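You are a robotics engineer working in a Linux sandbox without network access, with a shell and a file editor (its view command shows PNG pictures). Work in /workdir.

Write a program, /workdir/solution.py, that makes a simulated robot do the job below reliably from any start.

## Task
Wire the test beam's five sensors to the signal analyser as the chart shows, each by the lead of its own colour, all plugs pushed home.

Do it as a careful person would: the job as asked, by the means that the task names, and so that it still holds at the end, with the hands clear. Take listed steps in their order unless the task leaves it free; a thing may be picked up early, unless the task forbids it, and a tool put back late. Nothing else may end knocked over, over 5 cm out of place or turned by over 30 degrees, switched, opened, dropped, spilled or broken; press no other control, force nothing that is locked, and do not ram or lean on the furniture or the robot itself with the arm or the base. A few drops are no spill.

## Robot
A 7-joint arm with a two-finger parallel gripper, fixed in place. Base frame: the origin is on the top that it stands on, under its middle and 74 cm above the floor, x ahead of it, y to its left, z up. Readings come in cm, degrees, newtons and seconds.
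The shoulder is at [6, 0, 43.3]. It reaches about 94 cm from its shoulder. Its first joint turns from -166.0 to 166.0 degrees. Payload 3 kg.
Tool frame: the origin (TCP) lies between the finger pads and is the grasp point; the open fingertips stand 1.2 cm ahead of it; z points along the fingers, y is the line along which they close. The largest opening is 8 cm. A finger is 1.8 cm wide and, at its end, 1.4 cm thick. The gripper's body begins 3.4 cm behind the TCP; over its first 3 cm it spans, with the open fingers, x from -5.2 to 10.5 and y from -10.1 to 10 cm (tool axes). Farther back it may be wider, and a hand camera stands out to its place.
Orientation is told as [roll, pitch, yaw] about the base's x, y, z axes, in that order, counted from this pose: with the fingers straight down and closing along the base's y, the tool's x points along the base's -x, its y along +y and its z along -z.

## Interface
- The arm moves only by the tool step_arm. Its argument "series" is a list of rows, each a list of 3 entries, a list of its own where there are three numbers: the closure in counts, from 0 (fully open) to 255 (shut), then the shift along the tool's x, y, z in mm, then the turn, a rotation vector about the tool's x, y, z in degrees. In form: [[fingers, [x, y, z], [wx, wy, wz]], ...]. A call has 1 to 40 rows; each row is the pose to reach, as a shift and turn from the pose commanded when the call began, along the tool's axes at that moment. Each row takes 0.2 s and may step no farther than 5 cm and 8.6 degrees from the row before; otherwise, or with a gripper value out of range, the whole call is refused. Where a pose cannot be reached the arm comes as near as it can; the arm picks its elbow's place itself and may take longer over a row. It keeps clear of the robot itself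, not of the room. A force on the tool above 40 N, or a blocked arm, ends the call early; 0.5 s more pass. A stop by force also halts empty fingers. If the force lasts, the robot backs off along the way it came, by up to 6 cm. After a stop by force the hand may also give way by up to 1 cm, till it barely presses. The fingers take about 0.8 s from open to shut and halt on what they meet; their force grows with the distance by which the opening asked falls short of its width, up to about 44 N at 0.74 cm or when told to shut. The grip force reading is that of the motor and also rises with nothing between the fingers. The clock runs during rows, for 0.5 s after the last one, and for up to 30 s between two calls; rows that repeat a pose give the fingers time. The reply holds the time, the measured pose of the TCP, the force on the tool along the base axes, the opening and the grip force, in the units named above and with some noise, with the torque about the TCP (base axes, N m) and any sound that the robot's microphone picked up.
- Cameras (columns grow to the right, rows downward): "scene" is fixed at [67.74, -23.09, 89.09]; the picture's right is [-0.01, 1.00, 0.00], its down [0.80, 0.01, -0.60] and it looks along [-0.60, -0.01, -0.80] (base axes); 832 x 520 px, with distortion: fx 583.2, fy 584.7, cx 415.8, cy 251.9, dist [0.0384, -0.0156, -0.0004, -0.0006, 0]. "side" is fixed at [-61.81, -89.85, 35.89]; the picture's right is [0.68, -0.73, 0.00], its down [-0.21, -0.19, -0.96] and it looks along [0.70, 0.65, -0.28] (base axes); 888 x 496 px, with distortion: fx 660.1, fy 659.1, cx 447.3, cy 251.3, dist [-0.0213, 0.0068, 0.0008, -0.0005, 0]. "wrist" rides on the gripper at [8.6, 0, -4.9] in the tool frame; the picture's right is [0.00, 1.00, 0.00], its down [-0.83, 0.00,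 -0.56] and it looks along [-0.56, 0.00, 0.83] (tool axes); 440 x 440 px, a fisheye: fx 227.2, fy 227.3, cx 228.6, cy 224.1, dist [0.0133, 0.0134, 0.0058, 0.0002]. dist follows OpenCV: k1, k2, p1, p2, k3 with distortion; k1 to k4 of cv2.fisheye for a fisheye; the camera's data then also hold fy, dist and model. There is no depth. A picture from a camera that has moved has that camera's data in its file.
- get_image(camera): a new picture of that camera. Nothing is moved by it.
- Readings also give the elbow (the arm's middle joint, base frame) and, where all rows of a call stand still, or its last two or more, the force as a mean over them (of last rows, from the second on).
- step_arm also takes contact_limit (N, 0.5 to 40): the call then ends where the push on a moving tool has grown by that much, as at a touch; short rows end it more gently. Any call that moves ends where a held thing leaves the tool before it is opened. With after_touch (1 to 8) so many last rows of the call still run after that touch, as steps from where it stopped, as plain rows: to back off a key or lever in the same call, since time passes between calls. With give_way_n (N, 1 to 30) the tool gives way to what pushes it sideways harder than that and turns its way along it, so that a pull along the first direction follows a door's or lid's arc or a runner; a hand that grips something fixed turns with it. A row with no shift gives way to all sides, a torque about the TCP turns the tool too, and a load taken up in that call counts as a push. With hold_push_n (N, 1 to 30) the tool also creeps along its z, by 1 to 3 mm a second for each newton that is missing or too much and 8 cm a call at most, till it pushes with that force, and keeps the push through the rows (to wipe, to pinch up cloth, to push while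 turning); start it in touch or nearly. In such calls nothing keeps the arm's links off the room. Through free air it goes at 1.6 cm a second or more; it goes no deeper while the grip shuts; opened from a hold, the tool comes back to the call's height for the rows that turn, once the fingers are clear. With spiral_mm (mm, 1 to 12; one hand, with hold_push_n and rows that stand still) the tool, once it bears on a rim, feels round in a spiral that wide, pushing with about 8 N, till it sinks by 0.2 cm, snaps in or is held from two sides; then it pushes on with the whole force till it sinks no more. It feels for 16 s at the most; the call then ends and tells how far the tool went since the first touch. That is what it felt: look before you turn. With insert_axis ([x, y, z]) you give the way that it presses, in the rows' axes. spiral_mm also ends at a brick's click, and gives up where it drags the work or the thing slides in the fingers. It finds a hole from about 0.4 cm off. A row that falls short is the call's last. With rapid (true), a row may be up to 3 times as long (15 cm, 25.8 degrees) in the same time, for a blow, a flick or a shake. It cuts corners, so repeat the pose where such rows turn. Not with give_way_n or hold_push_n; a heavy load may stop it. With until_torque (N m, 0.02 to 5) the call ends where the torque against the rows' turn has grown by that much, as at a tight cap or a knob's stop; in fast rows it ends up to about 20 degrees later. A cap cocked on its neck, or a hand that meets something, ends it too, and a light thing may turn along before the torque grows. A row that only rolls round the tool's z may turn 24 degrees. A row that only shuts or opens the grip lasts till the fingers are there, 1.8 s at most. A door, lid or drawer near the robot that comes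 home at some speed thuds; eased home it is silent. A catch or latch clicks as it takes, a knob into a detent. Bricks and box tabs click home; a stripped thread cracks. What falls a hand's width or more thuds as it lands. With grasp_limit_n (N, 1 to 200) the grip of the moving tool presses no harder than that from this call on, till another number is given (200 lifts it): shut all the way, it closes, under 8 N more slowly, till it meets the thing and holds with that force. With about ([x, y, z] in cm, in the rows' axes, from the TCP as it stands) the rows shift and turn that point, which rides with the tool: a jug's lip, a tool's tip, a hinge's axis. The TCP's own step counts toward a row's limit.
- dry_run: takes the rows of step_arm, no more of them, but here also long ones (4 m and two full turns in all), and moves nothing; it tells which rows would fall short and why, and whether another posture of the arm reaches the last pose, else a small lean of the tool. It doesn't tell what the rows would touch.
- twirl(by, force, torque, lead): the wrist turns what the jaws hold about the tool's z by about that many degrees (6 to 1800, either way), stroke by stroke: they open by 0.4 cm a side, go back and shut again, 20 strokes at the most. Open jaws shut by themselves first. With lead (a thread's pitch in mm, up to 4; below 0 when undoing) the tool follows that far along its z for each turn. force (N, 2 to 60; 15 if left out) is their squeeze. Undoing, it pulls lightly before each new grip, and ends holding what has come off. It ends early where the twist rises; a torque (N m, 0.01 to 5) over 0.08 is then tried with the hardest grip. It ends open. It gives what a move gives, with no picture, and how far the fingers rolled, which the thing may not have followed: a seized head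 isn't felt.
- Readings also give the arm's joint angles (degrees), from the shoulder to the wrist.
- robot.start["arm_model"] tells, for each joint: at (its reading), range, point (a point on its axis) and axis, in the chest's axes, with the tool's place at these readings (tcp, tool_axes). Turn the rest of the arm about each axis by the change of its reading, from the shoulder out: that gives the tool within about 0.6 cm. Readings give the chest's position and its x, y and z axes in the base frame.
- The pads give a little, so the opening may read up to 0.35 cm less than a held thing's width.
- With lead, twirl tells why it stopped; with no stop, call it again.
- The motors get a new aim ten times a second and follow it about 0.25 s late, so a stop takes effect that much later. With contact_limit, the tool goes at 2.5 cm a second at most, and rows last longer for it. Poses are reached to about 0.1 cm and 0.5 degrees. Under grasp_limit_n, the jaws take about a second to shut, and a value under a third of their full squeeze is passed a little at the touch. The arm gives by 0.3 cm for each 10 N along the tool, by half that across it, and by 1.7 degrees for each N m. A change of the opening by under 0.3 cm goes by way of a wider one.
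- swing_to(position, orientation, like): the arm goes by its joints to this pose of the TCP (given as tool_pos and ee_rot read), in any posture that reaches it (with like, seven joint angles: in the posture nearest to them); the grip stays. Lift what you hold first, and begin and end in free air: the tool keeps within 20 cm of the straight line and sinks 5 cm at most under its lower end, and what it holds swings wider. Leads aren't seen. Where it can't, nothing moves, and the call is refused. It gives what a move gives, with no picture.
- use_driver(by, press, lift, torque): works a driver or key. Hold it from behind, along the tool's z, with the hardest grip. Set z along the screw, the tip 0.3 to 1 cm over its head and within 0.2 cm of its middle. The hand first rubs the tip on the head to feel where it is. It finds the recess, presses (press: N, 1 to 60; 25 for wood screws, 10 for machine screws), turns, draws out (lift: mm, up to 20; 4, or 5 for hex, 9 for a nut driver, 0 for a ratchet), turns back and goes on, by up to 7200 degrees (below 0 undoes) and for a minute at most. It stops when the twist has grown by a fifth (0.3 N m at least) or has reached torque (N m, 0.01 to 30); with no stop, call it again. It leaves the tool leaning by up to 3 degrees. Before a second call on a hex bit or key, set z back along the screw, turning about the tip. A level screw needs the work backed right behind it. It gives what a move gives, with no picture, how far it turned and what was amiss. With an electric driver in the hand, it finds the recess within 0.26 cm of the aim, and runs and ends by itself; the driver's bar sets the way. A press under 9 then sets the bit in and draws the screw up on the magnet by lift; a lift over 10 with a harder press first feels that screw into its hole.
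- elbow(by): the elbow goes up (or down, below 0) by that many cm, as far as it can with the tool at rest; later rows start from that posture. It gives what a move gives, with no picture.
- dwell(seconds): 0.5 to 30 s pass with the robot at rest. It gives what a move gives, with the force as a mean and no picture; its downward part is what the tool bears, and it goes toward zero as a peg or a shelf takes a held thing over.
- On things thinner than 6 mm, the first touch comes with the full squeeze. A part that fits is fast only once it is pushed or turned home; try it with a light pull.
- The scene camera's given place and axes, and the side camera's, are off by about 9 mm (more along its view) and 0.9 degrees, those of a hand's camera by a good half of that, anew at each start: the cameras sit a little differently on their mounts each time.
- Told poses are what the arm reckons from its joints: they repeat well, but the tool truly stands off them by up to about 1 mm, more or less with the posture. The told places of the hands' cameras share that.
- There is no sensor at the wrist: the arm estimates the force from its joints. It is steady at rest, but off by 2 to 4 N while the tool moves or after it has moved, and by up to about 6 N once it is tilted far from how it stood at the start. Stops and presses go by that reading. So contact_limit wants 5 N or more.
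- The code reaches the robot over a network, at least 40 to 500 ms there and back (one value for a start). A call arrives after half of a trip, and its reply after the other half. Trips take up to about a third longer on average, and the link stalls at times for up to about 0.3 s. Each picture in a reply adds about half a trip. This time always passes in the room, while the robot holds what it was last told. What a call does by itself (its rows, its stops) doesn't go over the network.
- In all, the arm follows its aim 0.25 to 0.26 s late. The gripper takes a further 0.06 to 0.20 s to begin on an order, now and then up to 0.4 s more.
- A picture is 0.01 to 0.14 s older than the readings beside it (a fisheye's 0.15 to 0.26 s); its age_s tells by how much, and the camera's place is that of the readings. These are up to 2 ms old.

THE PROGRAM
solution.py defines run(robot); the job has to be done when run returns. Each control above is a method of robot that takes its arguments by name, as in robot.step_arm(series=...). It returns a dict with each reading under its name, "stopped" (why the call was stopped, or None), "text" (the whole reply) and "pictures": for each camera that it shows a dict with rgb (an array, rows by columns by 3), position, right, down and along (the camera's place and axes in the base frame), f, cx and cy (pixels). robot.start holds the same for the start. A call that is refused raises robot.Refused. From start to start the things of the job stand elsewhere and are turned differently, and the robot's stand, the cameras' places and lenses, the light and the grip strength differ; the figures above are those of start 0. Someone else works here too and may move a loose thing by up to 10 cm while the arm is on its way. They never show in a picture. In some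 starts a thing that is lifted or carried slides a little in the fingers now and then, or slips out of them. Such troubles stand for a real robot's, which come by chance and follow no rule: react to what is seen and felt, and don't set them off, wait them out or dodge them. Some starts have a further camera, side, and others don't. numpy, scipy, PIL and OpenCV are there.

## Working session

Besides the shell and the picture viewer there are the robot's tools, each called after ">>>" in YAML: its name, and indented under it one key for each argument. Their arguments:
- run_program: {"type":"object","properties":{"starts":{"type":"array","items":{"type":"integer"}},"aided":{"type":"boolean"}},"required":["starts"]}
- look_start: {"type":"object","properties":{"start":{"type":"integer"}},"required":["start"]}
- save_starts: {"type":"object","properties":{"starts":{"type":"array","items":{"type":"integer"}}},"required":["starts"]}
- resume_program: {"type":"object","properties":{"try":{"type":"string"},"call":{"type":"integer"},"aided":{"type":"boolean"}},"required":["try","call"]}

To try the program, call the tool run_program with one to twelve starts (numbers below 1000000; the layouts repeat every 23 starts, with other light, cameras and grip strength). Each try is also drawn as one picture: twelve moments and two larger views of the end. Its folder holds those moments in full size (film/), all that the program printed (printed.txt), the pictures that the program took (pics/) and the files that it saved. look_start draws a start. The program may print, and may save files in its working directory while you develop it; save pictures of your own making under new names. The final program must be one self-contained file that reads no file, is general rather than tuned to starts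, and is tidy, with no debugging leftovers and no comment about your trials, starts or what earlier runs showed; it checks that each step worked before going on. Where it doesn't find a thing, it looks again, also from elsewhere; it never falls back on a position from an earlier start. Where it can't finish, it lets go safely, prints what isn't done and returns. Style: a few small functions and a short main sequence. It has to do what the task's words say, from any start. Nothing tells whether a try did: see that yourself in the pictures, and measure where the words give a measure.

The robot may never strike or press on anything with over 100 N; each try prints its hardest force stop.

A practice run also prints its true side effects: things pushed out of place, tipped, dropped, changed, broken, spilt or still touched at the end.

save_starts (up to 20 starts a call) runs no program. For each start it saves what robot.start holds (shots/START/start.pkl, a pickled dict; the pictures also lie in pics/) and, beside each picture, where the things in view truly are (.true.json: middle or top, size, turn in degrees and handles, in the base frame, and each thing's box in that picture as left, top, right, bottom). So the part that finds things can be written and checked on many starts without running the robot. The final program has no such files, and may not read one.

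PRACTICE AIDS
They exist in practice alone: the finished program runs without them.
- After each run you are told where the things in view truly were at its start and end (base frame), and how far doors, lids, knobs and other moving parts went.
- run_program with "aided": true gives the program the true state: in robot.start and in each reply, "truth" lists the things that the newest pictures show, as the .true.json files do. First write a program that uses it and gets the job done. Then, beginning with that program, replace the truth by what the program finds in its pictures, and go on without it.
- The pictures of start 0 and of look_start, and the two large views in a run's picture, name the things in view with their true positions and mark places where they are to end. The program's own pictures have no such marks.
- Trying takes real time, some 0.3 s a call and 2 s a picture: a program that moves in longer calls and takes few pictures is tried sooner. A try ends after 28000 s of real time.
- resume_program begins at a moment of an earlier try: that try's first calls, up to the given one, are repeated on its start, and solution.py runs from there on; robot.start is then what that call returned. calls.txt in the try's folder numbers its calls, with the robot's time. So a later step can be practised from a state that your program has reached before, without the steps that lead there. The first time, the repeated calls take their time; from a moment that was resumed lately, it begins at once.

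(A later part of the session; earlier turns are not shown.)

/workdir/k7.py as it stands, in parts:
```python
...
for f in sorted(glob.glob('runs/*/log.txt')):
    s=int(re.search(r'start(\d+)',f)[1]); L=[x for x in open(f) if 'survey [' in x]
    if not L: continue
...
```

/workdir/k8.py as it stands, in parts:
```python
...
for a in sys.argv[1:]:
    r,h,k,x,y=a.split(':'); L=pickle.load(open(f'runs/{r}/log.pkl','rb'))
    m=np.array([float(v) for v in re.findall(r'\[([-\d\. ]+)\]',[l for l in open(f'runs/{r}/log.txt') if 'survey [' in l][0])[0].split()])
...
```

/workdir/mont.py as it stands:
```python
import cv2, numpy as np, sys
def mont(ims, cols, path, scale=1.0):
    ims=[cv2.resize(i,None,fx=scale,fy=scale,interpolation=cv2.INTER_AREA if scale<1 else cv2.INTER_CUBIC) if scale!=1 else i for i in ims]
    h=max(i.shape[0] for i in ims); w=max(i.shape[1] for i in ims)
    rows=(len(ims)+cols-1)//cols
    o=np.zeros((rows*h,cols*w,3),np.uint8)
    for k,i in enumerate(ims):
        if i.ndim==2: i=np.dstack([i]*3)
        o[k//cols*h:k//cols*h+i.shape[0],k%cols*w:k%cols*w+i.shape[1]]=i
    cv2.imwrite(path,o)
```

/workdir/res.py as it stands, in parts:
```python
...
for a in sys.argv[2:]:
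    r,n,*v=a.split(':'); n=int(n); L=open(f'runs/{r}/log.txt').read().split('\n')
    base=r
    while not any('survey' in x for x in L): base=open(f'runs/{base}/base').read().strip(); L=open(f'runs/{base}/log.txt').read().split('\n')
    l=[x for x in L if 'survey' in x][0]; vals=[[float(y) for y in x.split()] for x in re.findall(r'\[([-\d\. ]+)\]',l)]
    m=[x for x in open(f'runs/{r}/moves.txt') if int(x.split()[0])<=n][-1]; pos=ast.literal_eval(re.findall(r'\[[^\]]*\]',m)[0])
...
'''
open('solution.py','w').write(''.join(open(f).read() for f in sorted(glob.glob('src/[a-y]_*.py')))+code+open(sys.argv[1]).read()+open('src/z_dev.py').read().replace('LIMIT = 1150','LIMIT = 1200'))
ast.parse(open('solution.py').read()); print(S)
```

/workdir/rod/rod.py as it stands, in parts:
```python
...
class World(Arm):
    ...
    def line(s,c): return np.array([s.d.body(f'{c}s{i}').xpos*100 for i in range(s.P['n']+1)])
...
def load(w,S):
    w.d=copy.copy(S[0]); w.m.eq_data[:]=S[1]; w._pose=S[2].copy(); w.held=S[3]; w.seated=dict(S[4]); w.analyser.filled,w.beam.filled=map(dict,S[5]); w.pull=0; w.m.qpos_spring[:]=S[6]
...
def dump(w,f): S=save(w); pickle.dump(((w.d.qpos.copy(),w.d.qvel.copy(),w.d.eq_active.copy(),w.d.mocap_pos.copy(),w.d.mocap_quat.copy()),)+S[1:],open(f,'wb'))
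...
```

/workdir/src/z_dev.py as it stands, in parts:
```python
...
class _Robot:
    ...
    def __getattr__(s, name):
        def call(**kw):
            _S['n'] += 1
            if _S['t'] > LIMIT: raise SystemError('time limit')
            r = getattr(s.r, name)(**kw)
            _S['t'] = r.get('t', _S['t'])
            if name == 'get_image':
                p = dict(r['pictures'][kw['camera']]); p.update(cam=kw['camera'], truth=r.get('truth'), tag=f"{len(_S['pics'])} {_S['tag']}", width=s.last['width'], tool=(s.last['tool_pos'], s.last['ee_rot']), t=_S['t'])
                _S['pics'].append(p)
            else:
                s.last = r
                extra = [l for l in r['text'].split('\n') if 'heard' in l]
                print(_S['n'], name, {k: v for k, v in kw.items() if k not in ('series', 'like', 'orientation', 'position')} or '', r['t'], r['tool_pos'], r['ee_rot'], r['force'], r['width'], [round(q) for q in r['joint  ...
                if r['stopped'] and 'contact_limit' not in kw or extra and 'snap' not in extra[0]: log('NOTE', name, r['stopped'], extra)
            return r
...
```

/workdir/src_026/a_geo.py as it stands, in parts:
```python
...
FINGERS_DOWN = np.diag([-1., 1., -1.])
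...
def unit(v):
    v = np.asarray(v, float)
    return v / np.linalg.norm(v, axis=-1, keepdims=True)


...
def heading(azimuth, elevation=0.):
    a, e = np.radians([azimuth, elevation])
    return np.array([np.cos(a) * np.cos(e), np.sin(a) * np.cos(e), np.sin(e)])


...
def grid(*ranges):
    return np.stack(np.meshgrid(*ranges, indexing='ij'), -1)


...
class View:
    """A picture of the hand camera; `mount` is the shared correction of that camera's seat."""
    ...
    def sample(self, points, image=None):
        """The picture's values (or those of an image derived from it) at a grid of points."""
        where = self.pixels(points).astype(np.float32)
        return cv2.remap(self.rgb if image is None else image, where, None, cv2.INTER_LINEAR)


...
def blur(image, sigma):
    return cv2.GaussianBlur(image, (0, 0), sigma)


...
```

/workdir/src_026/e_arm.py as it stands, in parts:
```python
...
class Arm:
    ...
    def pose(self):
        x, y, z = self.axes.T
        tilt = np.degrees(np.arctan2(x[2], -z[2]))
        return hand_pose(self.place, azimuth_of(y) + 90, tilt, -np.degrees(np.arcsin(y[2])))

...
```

View /workdir/v/b.png

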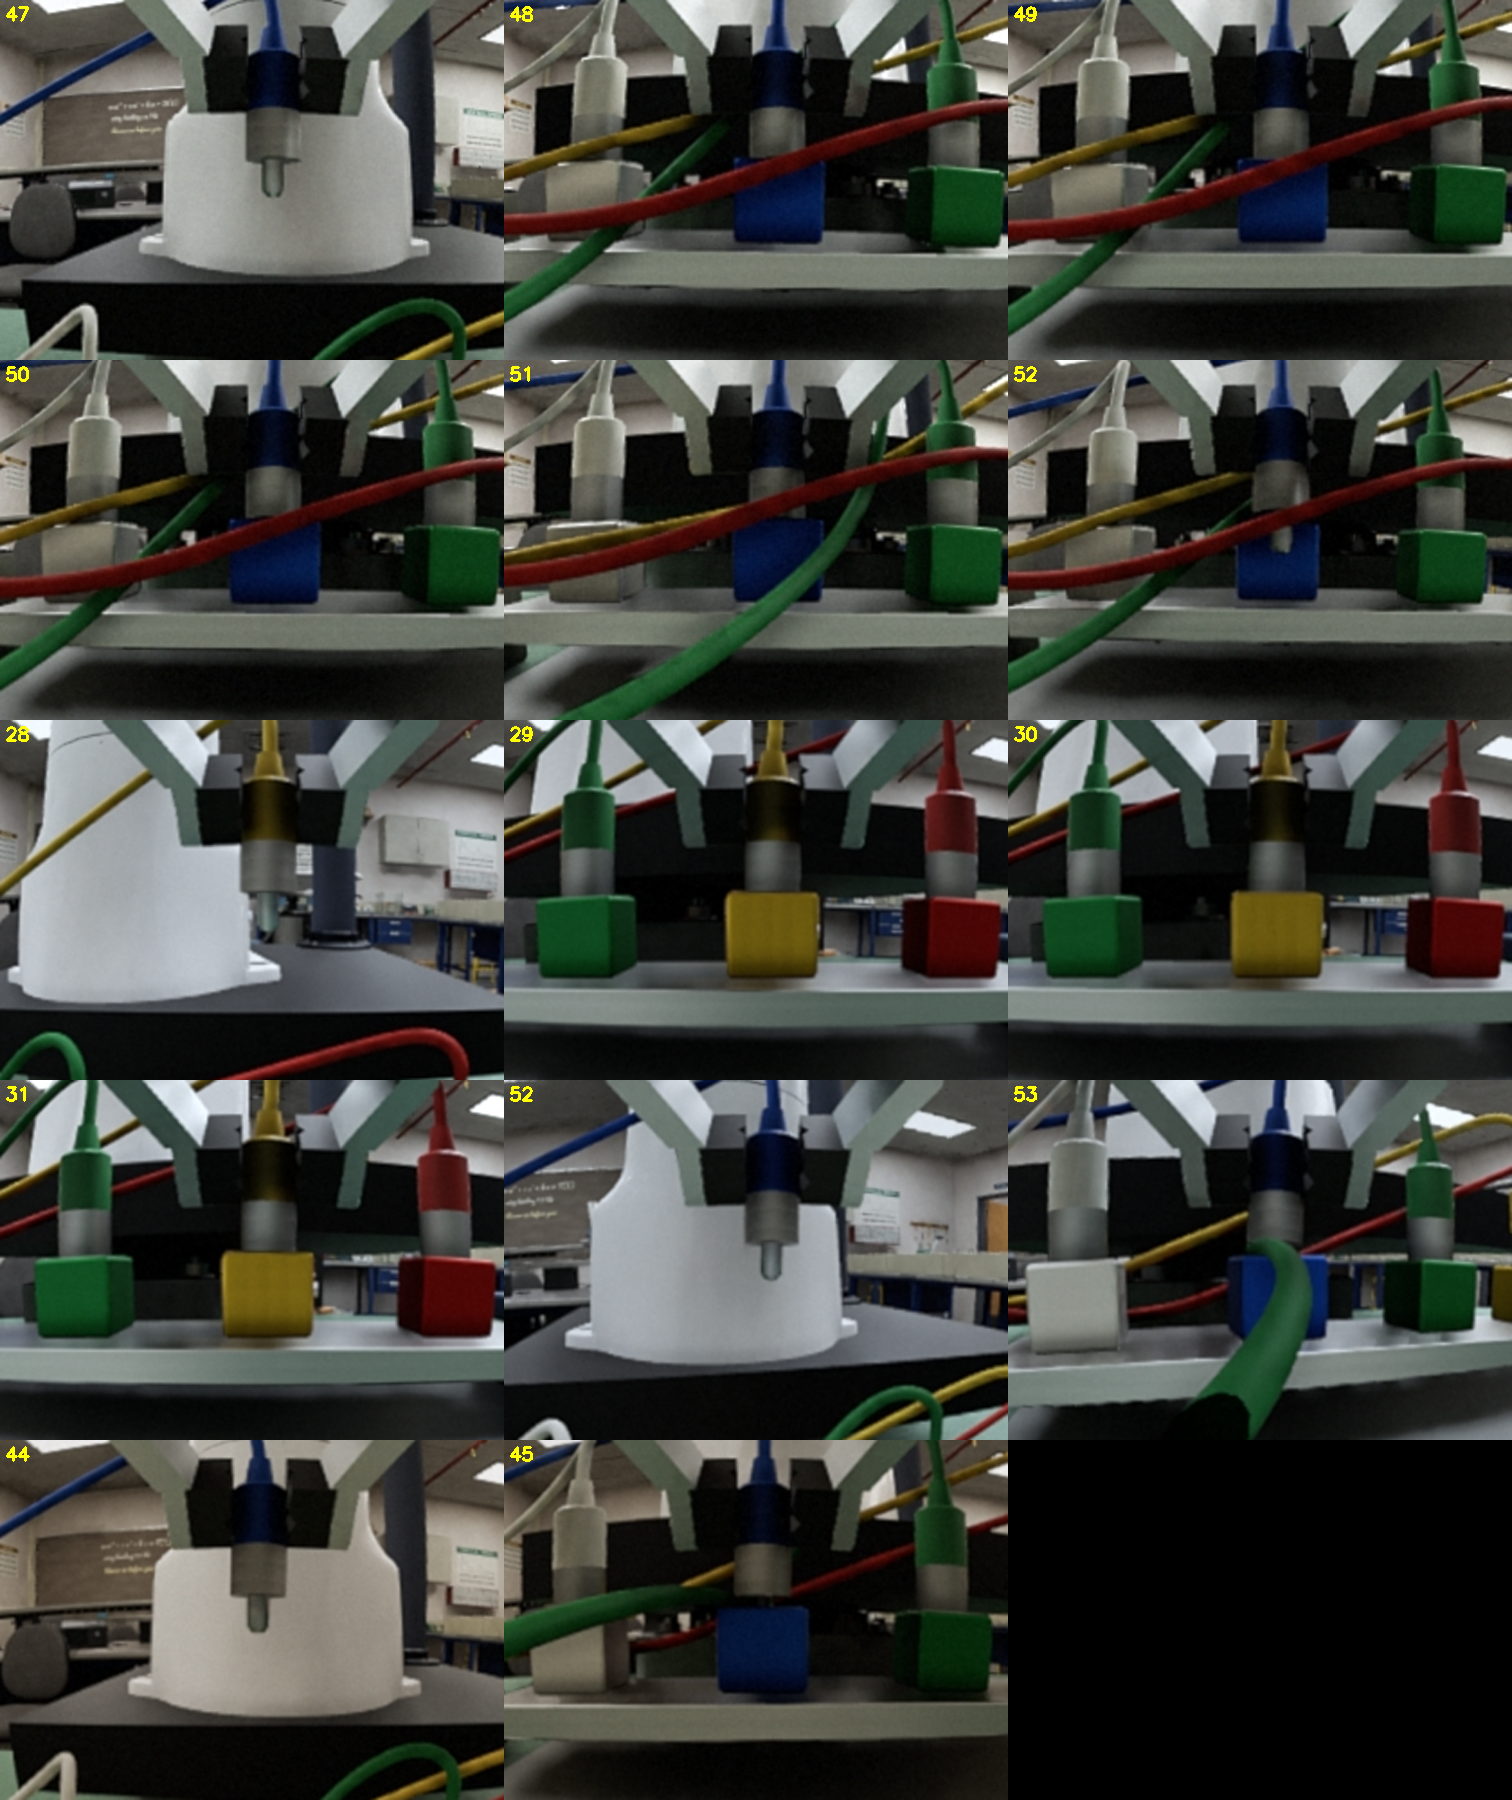

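```bash
cd /workdir && grep -ohE "passed its limit at [0-9]+ N" runs/*/moves.txt | sort | uniq -c | sort -k6 -n | tail -8; grep -h "passed its limit" runs/026_start56/moves.txt | head -3 | cut -c1-300; grep -h "contact_limit': 7" runs/026_start56/moves.txt | cut -c1-220 | head -8; sed -n '204,210p' runs/026_start47/moves.txt | cut -c1-200; grep -h "limit at [3-9][0-9] N" runs/02*/moves.txt | cut -c1-130
```

```text
     15 passed its limit at 40 N
      1 passed its limit at 52 N
      1 passed its limit at 73 N
      1 passed its limit at 120 N
28 step_arm {'contact_limit': 7} 55.2 [-1.64, -19.63, 1.5] [-0.1, 45.0, -90.2] [0.1, -0.9, 1.8] 2.1 [-126, 43, 13, 146, -38, 43, 18] stopped in row 18: the force on the tool changed by as much as was asked; the commanded
53 step_arm {'contact_limit': 7} 120.8 [2.84, -41.87, 1.52] [-0.1, 45.4, 59.7] [-0.6, -0.2, 0.8] 2.58 [-116, 46, 21, 141, -151, 56, -15] stopped in row 18: the force on the tool changed by as much as was asked; the comma
77 step_arm {'contact_limit': 7} 175.9 [-8.78, -19.6, 1.51] [0.0, 45.0, -90.2] [1.1, 0.2, 2.2] 2.06 [-129, 42, 8, 142, -40, 44, 10] stopped in row 19: the force on the tool changed by as much as was asked; the commanded 
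100 step_arm {'contact_limit': 7} 239.3 [1.34, -38.39, 1.97] [-0.1, 45.1, 56.3] [-0.4, -2.1, 1.7] 0.0 [-117, 44, 20, 146, -151, 58, -11]  
106 step_arm {'contact_limit': 7} 250.0 [-0.34, -41.12, 1.51] [0.1, 44.9, 55.0] [0.8, 0.8, 5.5] 2.1 [-118, 45, 19, 141, -150, 55, -13]  
129 step_arm {'contact_limit': 7} 302.8 [-2.81, -62.74, 1.52] [0.0, 45.1, -0.1] [1.3, 2.6, 3.6] 2.12 [-108, 66, 23, 88, -83, 66, -34]  
151 step_arm {'contact_limit': 7} 362.2 [1.82, -39.94, 2.01] [0.0, 45.0, 58.4] [-0.7, -0.7, -0.3] 0.0 [-125, 46, 26, 145, -152, 59, -18]  
157 step_arm {'contact_limit': 7} 372.7 [0.24, -42.83, 1.48] [0.1, 45.0, 58.5] [-0.2, 0.1, 1.4] 2.1 [-125, 48, 24, 140, -153, 56, -20] stopped in row 18: the force on the tool changed by as much as was asked; the command
243 step_arm  600.1 [21.7, -6.17, 17.4] [-0.4, -45.1, -179.4] [-1.9, 0.0, 1.2] 1.27 [-68, 5, 53, 167, -16, 56, -180]  
244 dwell {'seconds': 0.5} 601.3 [21.71, -6.17, 17.4] [-0.4, -45.1, -179.4] [-1.7, -0.3, 0.7] 1.27 [-68, 5, 53, 167, -16, 56, -180]  
246 step_arm  603.8 [26.47, -8.29, 11.91] [0.0, -20.0, -179.9] [-1.6, -1.0, 0.6] 1.27 [-68, 14, 37, 169, -49, 25, -163]  
247 step_arm {'contact_limit': 9} 609.2 [21.16, -8.27, 8.01] [0.5, -32.8, -179.8] [-0.5, 0.2, 1.1] 1.27 [-60, 27, 25, 164, -58, 35, -154]  
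248 step_arm {'contact_limit': 9} 614.5 [23.34, -6.25, 9.2] [-0.6, -45.2, -179.3] [-1.7, -0.2, 1.2] 1.27 [-58, 31, 34, 157, -42, 52, -160]  
249 step_arm {'contact_limit': 17} 618.0 [23.29, -6.21, 7.77] [0.2, -45.4, -179.8] [-1.8, 0.0, 1.7] 1.27 [-56, 34, 31, 155, -44, 52, -157] stopped in row 14: the force on the tool changed by as much a
250 step_arm  619.4 [23.28, -6.21, 7.77] [0.3, -44.9, -179.9] [-1.5, -0.5, 1.5] 2.58 [-56, 34, 31, 156, -45, 51, -157]  
186 step_arm {'contact_limit': 7} 508.7 [1.64, -19.88, 1.5] [0.0, 45.1, -80.2] [1.3, 1.6, 0.9] 2.1 [-115, 43, 12, 147, -38, 41, 17
215 step_arm {'contact_limit': 7} 592.7 [1.4, -44.05, 1.52] [0.3, 45.0, 49.0] [-1.7, 1.2, -1.6] 2.1 [-113, 46, 20, 136, -138, 54, 
110 step_arm {'contact_limit': 7} 297.0 [3.31, -42.86, 1.49] [-0.2, 45.1, 64.5] [0.4, -1.2, 0.8] 2.09 [-116, 46, 21, 140, -155, 54
69 step_arm {'contact_limit': 7} 148.7 [-5.2, -27.51, 1.25] [0.1, -0.1, -2.1] [-1.4, -1.9, 1.7] 0.51 [-145, 44, 14, 142, -120, 11,
53 step_arm {'contact_limit': 7} 121.9 [3.52, -39.87, 1.5] [-0.2, 45.0, 60.3] [1.5, 0.7, -2.4] 2.5 [-116, 45, 21, 144, -152, 58, -
191 step_arm {'contact_limit': 12} 456.5 [8.18, -28.56, 1.24] [0.0, 0.0, -0.3] [-0.4, -0.9, 1.0] 0.0 [-120, 44, 15, 144, -123, 12,
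208 step_arm {'contact_limit': 7} 504.9 [2.91, -19.24, 1.51] [0.1, 45.0, -116.2] [0.9, 0.5, 0.6] 2.11 [-124, 43, 12, 150, -8, 33, 
212 step_arm {'contact_limit': 7} 500.9 [6.04, -26.34, 1.25] [0.0, 0.0, -5.3] [0.2, -0.7, -1.3] 0.45 [-124, 44, 14, 146, -130, 13,
255 step_arm {'contact_limit': 7} 619.9 [3.32, -40.42, 1.5] [-0.1, 44.8, 57.6] [1.4, 0.7, 2.8] 2.07 [-114, 45, 20, 143, -148, 57, 
259 step_arm {'contact_limit': 12} 610.3 [5.34, -59.28, 1.23] [-0.1, 0.0, -97.5] [0.0, -0.1, -1.0] 0.0 [-110, 56, 17, 106, -37, 24
```

```bash
cd /workdir && cat > k9.py <<'E'
# held plug in the aim pictures, rectified in the plug's plane
import re,glob,pickle,sys,numpy as np
exec(''.join(open(f).read() for f in sorted(glob.glob('src/[a-y]_*.py'))))
def log(*a): pass
from mont import mont
D=[]
for d in sorted(glob.glob('runs/026_*'))+sorted(glob.glob('runs/025_*')):
    T=open(d+'/log.txt').read().split('\n'); L=pickle.load(open(d+'/log.pkl','rb'))
    m=np.array([float(v) for v in re.findall(r'\[([-\d\. ]+)\]',[l for l in T if 'survey [' in l][0])[0].split()])
    for i,l in enumerate(T):
        q=re.match(r'\[\d+ c\d+ p(\d+)\] socket',l)
        if q:
            k=int(q[1])-1; p=L[k]; push=[]
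            for x in T[i+1:]:
                if '===' in x: break
                if 'pushed' in x or 'spiral' in x: push.append((float(re.findall(r'\[([-\d\. ]+)\]',x)[0].split()[2]),x.split()[-1]=='True'))
            col=p['tag'].split()[1]
            tr=[t['centre'] for t in p['truth'] or [] if t['name'].startswith(col+' plug') and t['centre'][2]>11]
            D.append(dict(run=d[5:],k=k,pic={a:b for a,b in p.items() if a!='truth'},mount=m,colour=col,push=push,truth=tr,beam=float(re.findall(r'\[([-\d\. ]+)\]',l)[0].split()[2])>5.45))
pickle.dump(D,open('held.pkl','wb')); print(len(D))
I=[]
for d in D[:40:1]:
    v=View(d['pic'],d['mount']); pos,rot=d['pic']['tool']; R=Rotation.from_euler('xyz',rot,degrees=True).as_matrix()@FINGERS_DOWN
    ax=R@unit([1,0,1]); out=R@unit([1,0,-1]); s,t=grid(np.arange(-1,4.5,.025),np.arange(-2,2,.025)).transpose(2,0,1)
    P=np.array(pos)+s[...,None]*ax+t[...,None]*R[:,1]-.85*out
    i=np.clip(v.sample(P)[...,::-1],0,255).astype(np.uint8).copy(); cv2.putText(i,f"{d['k']} {d['push'][0][0]}",(5,15),0,.5,(0,255,255),1)
    for z in (2.16,3.16): cv2.line(i,(0,int((z+1)*40)),(30,int((z+1)*40)),(0,0,255),1)
    I.append(i)
mont(I,10,'v/b.png')
E
python k9.py
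```

```text
201
```

View /workdir/v/b.png

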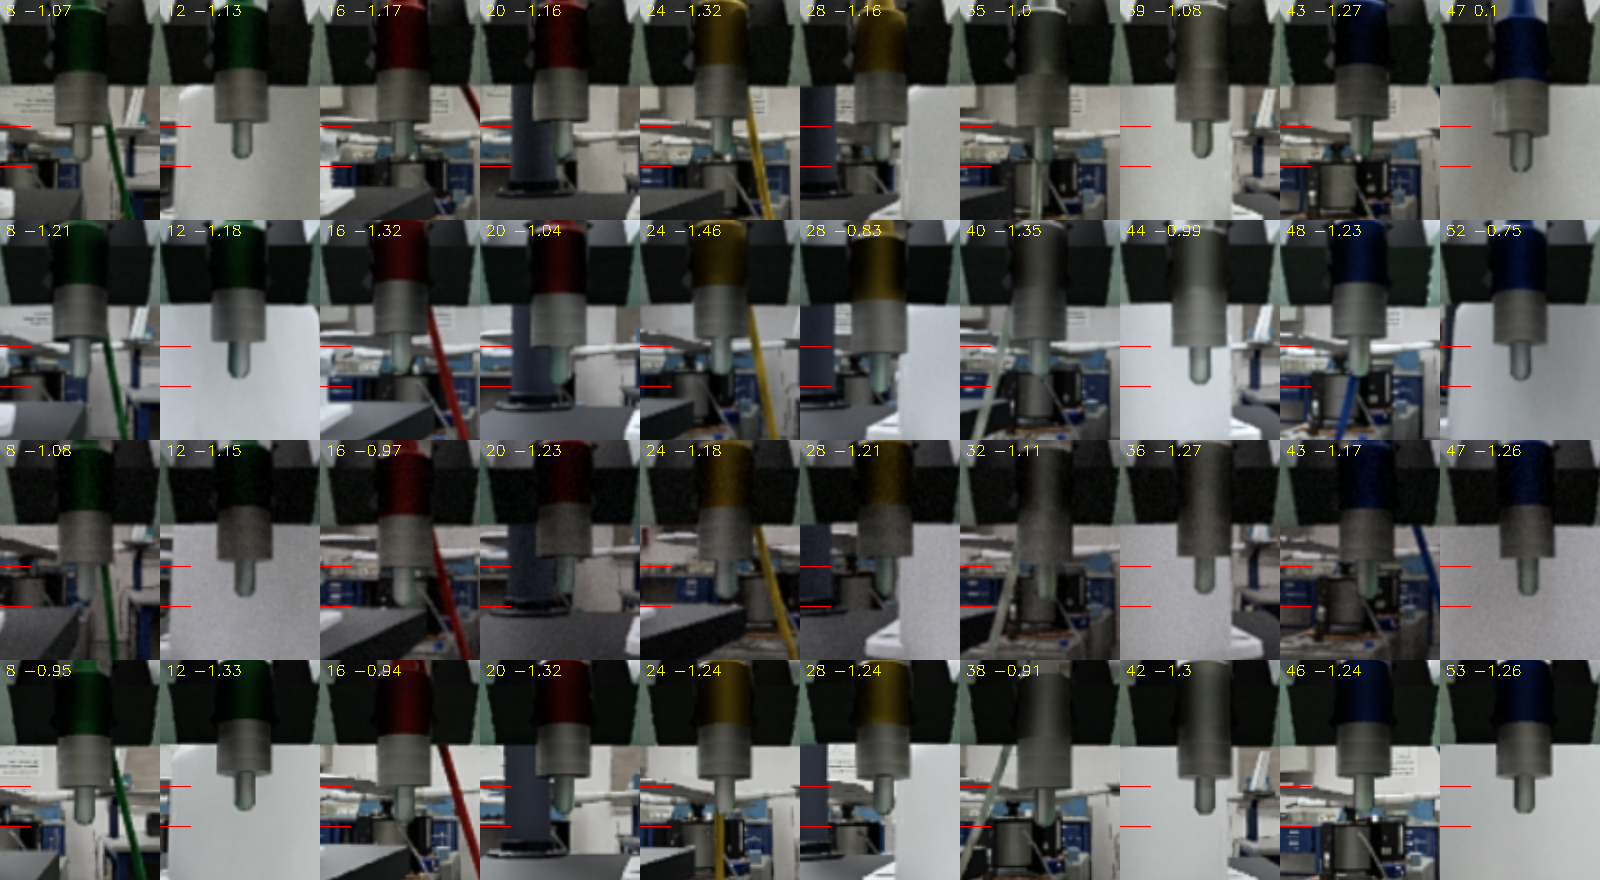

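```bash
cd /workdir && grep -lE "limit at (52|73|120) N" runs/*/moves.txt; grep -hE "limit at (52|73|120) N" runs/*/moves.txt | cut -c1-140; cat > k10.py <<'E'
import re,glob,pickle,sys,numpy as np
exec(''.join(open(f).read() for f in sorted(glob.glob('src/[a-y]_*.py'))))
D=pickle.load(open('held.pkl','rb'))
def shoulder(view,pose,drop):
    axis,side=heading(pose[3],pose[4]-45),heading(pose[3]+90)
    s,t=np.arange(0,4.2,.03),np.arange(-1,1.01,.05)
    S,T=grid(s,t).transpose(2,0,1)
    picture=np.log(view.sample(pose[:3]+drop*heading(pose[3],pose[4]+45)+S[...,None]*axis+T[...,None]*side)+12)
    g=np.gradient(blur(picture,1),axis=0)
    def edge(at,sel): return np.interp(offs+at,s,np.linalg.norm(g[:,sel].mean(1),axis=1)**.5)
    offs=np.arange(-.6,.61,.01)
    parts=[edge(2.16,(t>.2)&(t<.56)),edge(2.16,(t<-.2)&(t>-.56)),edge(2.16,abs(t)<.12),edge(A,abs(t)<.45),edge(B,abs(t)<.12)]
    return offs[np.sum(parts,0).argmax()],[offs[p.argmax()] for p in parts]
A,B=float(sys.argv[1]),float(sys.argv[2]); R=[]
for d in D:
    pos,rot=d['pic']['tool']; a=Arm.__new__(Arm); a.reply={'tool_pos':pos,'ee_rot':rot}
    o,parts=shoulder(View(d['pic'],d['mount']),a.pose,-.85); d['o']=o; d['parts']=parts
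    if d['push'] and d['push'][0][1]: R.append((o,d['push'][0][0],d['beam'],*parts))
R=np.array(R); print('parts-o',np.median(R[:,3:]-R[:,:1],0))
for b in (0,1):
    r=R[R[:,2]==b]; e=r[:,1]-r[:,0]; print(b,len(r),'o',r[:,0].mean().round(2),r[:,0].std().round(3),'depth',r[:,1].mean().round(2),r[:,1].std().round(3),'resid',np.percentile(e,[0,2,10,50,90,98,100]).round(2))
for run in sorted({d['run'] for d in D}):
    print(run,' '.join(f"{'B' if d['beam'] else 'a'}"+'/'.join(f"{z-d['o']:.2f}{'' if ok else '!'}" for z,ok in d['push'][:3]) for d in D if d['run']==run))
E
python k10.py .73 3.08
```

```text
runs/010_start0/moves.txt
runs/010_start12/moves.txt
runs/014_start0/moves.txt
82 swing_to  120.8 [10.38, -24.78, 5.48] [19.0, 24.3, 48.6] [0.0, 0.5, 0.3] 2.56 [-35, 36, -32, 157, -81, 11, -26] the force on the tool pas
82 swing_to  127.1 [8.05, -28.7, 4.85] [15.2, 23.2, 43.0] [-10.8, 26.0, 104.7] 2.99 [-30, 45, -44, 153, -77, -3, -29] the force on the tool 
464 step_arm  1155.0 [24.77, -16.31, 12.2] [2.5, -49.1, -164.2] [18.9, 1.8, 33.0] 0.03 [103, -32, -134, 151, -60, 71, -168] stopped in row 2
parts-o [ 0.    0.   -0.01  0.04  0.01]
0 99 o -0.06 0.153 depth -1.15 0.091 resid [-1.95 -1.52 -1.21 -1.05 -0.99 -0.95 -0.94]
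1 91 o -0.09 0.096 depth -1.14 0.096 resid [-1.29 -1.14 -1.1  -1.05 -0.99 -0.96 -0.94]
025_start47 a-1.06 B-1.08 a-1.09 B-1.10 a-1.07 B-1.05 a-1.10 B-0.74!/-0.76!/-0.74!
025_start49 a-1.05 B-1.05 a-1.00 B-1.07 a-1.03 B-1.03 a-0.99 B-1.00 a-1.00 B-0.79!/-0.88!/-1.50! B-0.63!/-0.73!/-0.58! B-0.73!/-0.79!/-0.74!
025_start51 a-1.07 B-0.97 a-1.10 B-1.03 a-1.13 B-0.98 a-1.06 B-0.96 a-1.14 B-0.99
025_start55 a-1.02 B-1.04 a-1.00 B-1.05 a-0.95 B-1.04 a-1.04 B-1.10 a-1.01 B-1.04
025_start57 a-1.18 B-1.06 a-1.08 B-1.07 a-1.05 B-1.01 a-1.09 B-1.05 a-1.56 B-1.05
025_start61 a-1.04 B-0.97 a-0.94 B-1.11 a-0.96 B-0.97 a-1.49 B-0.68!/-0.68!/-0.02! a-1.09 B-0.70!/-0.72!/-0.42! a-1.05
025_start63 a-1.09 B-1.03 a-1.08 B-1.05 a-1.05 B-1.04 a-1.43 B-1.00 a-1.09 B-1.04
025_start67 a-1.08 B-1.05 a-1.03 B-1.06 a-0.99 B-1.04 a-0.98 B-1.03 a-1.02 B-1.03
026_start47 a-1.07 B-1.04 a-1.09 B-1.06 a-1.14 B-1.13 a-1.01 B-0.96 a-1.12 B-0.12!/-1.06/-1.04
026_start49 a-1.09 B-1.07 a-1.06 B-1.04 a-1.26 B-1.07/-1.06/-1.08 a-1.95 B-1.00 a-1.04 B-0.70!/-0.99
026_start50 a-0.94 B-1.02 a-1.07 B-1.02 a-1.45 B-1.01 a-1.35 B-1.01 a-1.08 B-1.08
026_start52 a-1.01 B-1.05 a-0.97 B-1.11 a-1.05 B-1.04 a-0.97 B-1.09 a-1.00 B-1.02
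026_start54 a-1.04 B-1.10 a-1.07 B-1.29 a-1.08 B-1.06 a-1.07 B-1.03 a-1.07 B-1.07
026_start56 a-1.01 B-1.07 a-1.06 B-1.08 a-1.02 B-1.10 a-1.03 B-0.97 a-1.02 B-0.72!/-1.04
026_start57 a-1.04 B-0.12!/-1.04 a-1.06 B-1.05 a-0.99 B-1.07 a-1.04 B-1.07 a-1.02 B-1.02
026_start59 a-0.96 B-1.06 a-1.00 B-0.94 a-1.04 B-1.03 a-1.04 B-0.99 a-1.04 B-1.01
026_start60 a-0.99 B-1.12 a-1.03 B-1.08 a-1.02 B-1.06 a-0.98 B-1.07 a-1.03 B-1.07
026_start61 a-1.05 B-1.06 a-1.00 B-1.12 a-1.06 B-1.06 a-1.52 B-1.02 a-1.15 B-1.08
026_start62 a-1.04 B-1.04 a-1.04 B-1.07 a-1.37 B-1.16 a-1.20 B-0.99 a-1.39 B-1.02
026_start68 a-1.04 B-1.10 a-1.07 B-1.05 a-0.25!/-1.04 B-1.04 a-1.07 B-1.00 a-1.07 B-1.10
```

```bash
cd /workdir && cat > k11.py <<'E'
import re,glob,pickle,sys,numpy as np
exec(''.join(open(f).read() for f in sorted(glob.glob('src/[a-y]_*.py'))))
D=pickle.load(open('held.pkl','rb'))
def protrusion(view,pose,drop):
    along,across=np.arange(-.2,4,.03),np.arange(-1,1.01,.05)
    axes=np.array([heading(pose[3],pose[4]-45),heading(pose[3]+90),heading(pose[3],pose[4]+45)])
    picture=blur(np.log(view.sample(pose[:3]+grid(along,across,[drop])[:,:,0]@axes)+12),1)
    steps=np.gradient(picture,axis=0); offs=np.arange(-.6,.61,.01)
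    def edge(at,near,far,st=steps):
        band=(abs(across)>=near)&(abs(across)<=far)
        return np.interp(offs+at,along,np.linalg.norm(st[:,band].mean(1),axis=1)**.5)
    col=steps-steps.mean(2,keepdims=True)
    P=[edge(2.16,.22,.56),edge(2.16,0,.12),edge(.77,0,.46),edge(.77,0,.46,col),edge(3.09,0,.12),edge(2.16,.8,1),edge(3.09,.35,.6),edge(-.6+.0,0,.3)*0]
    return offs,np.array(P)
X=[]
for d in D:
    pos,rot=d['pic']['tool']; a=Arm.__new__(Arm); a.reply={'tool_pos':pos,'ee_rot':rot}
    if d['push'] and d['push'][0][1]: offs,P=protrusion(View(d['pic'],d['mount']),a.pose,-.85); X.append((P,d['push'][0][0]+1.05,d))
for w in ([2,1,1,0,1,0,0],[1,1,2,1,1,0,0],[2,1,2,1,1,-1,-.5],[1,1,2,2,1,-.5,-.5],[1,1,3,2,1,-.5,-.5],[1,2,3,2,1,-1,-1],[1,1,3,0,1,-.7,-.7],[1,1,2,0,1,-1,-1],[1,1,3,0,1,0,0]):
  for pr in (0,.3,.6):
    e=np.array([y-offs[(np.array(w)@P[:7]-pr*offs**2).argmax()] for P,y,d in X]); print(w,pr,(abs(e)>.15).sum(),np.percentile(e,[0,2,50,98,100]).round(2),[(d['colour'][0],d['beam']*1) for (P,y,d),v in zip(X,e) if abs(v)>.15][:8])
E
python k11.py
```

```text
[2, 1, 1, 0, 1, 0, 0] 0 16 [-0.63 -0.45  0.01  0.11  0.12] [('y', 0), ('w', 0), ('y', 0), ('y', 1), ('w', 0), ('r', 1), ('w', 0), ('b', 0)]
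[2, 1, 1, 0, 1, 0, 0] 0.3 15 [-0.63 -0.4   0.01  0.11  0.12] [('y', 0), ('w', 0), ('y', 0), ('y', 1), ('w', 0), ('r', 1), ('w', 0), ('y', 0)]
[2, 1, 1, 0, 1, 0, 0] 0.6 13 [-0.5  -0.36  0.01  0.11  0.12] [('y', 0), ('w', 0), ('y', 0), ('y', 1), ('w', 0), ('r', 1), ('y', 0), ('b', 0)]
[1, 1, 2, 1, 1, 0, 0] 0 6 [-0.63 -0.17  0.01  0.1   0.18] [('y', 0), ('w', 0), ('w', 0), ('w', 0), ('w', 0), ('w', 0)]
[1, 1, 2, 1, 1, 0, 0] 0.3 5 [-0.39 -0.11  0.    0.1   0.18] [('y', 0), ('w', 0), ('w', 0), ('w', 0), ('w', 0)]
[1, 1, 2, 1, 1, 0, 0] 0.6 5 [-0.39 -0.11  0.    0.1   0.18] [('y', 0), ('w', 0), ('w', 0), ('w', 0), ('w', 0)]
[2, 1, 2, 1, 1, -1, -0.5] 0 5 [-0.63 -0.14  0.01  0.11  0.18] [('y', 0), ('w', 0), ('w', 0), ('w', 0), ('w', 0)]
[2, 1, 2, 1, 1, -1, -0.5] 0.3 5 [-0.63 -0.14  0.01  0.11  0.18] [('y', 0), ('w', 0), ('w', 0), ('w', 0), ('w', 0)]
[2, 1, 2, 1, 1, -1, -0.5] 0.6 5 [-0.63 -0.14  0.01  0.11  0.18] [('y', 0), ('w', 0), ('w', 0), ('w', 0), ('w', 0)]
[1, 1, 2, 2, 1, -0.5, -0.5] 0 5 [-0.63 -0.14  0.01  0.1   0.18] [('y', 0), ('w', 0), ('w', 0), ('w', 0), ('w', 0)]
[1, 1, 2, 2, 1, -0.5, -0.5] 0.3 5 [-0.63 -0.14  0.01  0.1   0.18] [('y', 0), ('w', 0), ('w', 0), ('w', 0), ('w', 0)]
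[1, 1, 2, 2, 1, -0.5, -0.5] 0.6 4 [-0.36 -0.1   0.01  0.1   0.18] [('y', 0), ('w', 0), ('w', 0), ('w', 0)]
[1, 1, 3, 2, 1, -0.5, -0.5] 0 4 [-0.36 -0.11  0.01  0.09  0.18] [('y', 0), ('w', 0), ('w', 0), ('w', 0)]
[1, 1, 3, 2, 1, -0.5, -0.5] 0.3 4 [-0.36 -0.11  0.01  0.09  0.18] [('y', 0), ('w', 0), ('w', 0), ('w', 0)]
[1, 1, 3, 2, 1, -0.5, -0.5] 0.6 4 [-0.36 -0.11  0.01  0.09  0.18] [('y', 0), ('w', 0), ('w', 0), ('w', 0)]
[1, 2, 3, 2, 1, -1, -1] 0 4 [-0.63 -0.09  0.01  0.1   0.18] [('y', 0), ('w', 0), ('w', 0), ('w', 0)]
[1, 2, 3, 2, 1, -1, -1] 0.3 4 [-0.63 -0.09  0.01  0.1   0.18] [('y', 0), ('w', 0), ('w', 0), ('w', 0)]
[1, 2, 3, 2, 1, -1, -1] 0.6 4 [-0.22 -0.09  0.01  0.1   0.18] [('y', 0), ('w', 0), ('w', 0), ('w', 0)]
[1, 1, 3, 0, 1, -0.7, -0.7] 0 5 [-0.63 -0.14 -0.    0.11  0.18] [('y', 0), ('w', 0), ('w', 0), ('w', 0), ('w', 0)]
[1, 1, 3, 0, 1, -0.7, -0.7] 0.3 5 [-0.63 -0.14 -0.    0.11  0.18] [('y', 0), ('w', 0), ('w', 0), ('w', 0), ('w', 0)]
[1, 1, 3, 0, 1, -0.7, -0.7] 0.6 5 [-0.63 -0.14 -0.    0.1   0.18] [('y', 0), ('w', 0), ('w', 0), ('w', 0), ('w', 0)]
[1, 1, 2, 0, 1, -1, -1] 0 5 [-0.67 -0.14  0.01  0.1   0.18] [('y', 0), ('w', 0), ('w', 0), ('w', 0), ('w', 0)]
[1, 1, 2, 0, 1, -1, -1] 0.3 5 [-0.63 -0.14  0.01  0.1   0.18] [('y', 0), ('w', 0), ('w', 0), ('w', 0), ('w', 0)]
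[1, 1, 2, 0, 1, -1, -1] 0.6 5 [-0.63 -0.14  0.01  0.1   0.18] [('y', 0), ('w', 0), ('w', 0), ('w', 0), ('w', 0)]
[1, 1, 3, 0, 1, 0, 0] 0 6 [-0.39 -0.17 -0.    0.09  0.18] [('y', 0), ('w', 0), ('w', 0), ('w', 0), ('w', 0), ('w', 0)]
[1, 1, 3, 0, 1, 0, 0] 0.3 6 [-0.39 -0.17 -0.    0.09  0.18] [('y', 0), ('w', 0), ('w', 0), ('w', 0), ('w', 0), ('w', 0)]
[1, 1, 3, 0, 1, 0, 0] 0.6 6 [-0.39 -0.17 -0.    0.09  0.18] [('y', 0), ('w', 0), ('w', 0), ('w', 0), ('w', 0), ('w', 0)]
```

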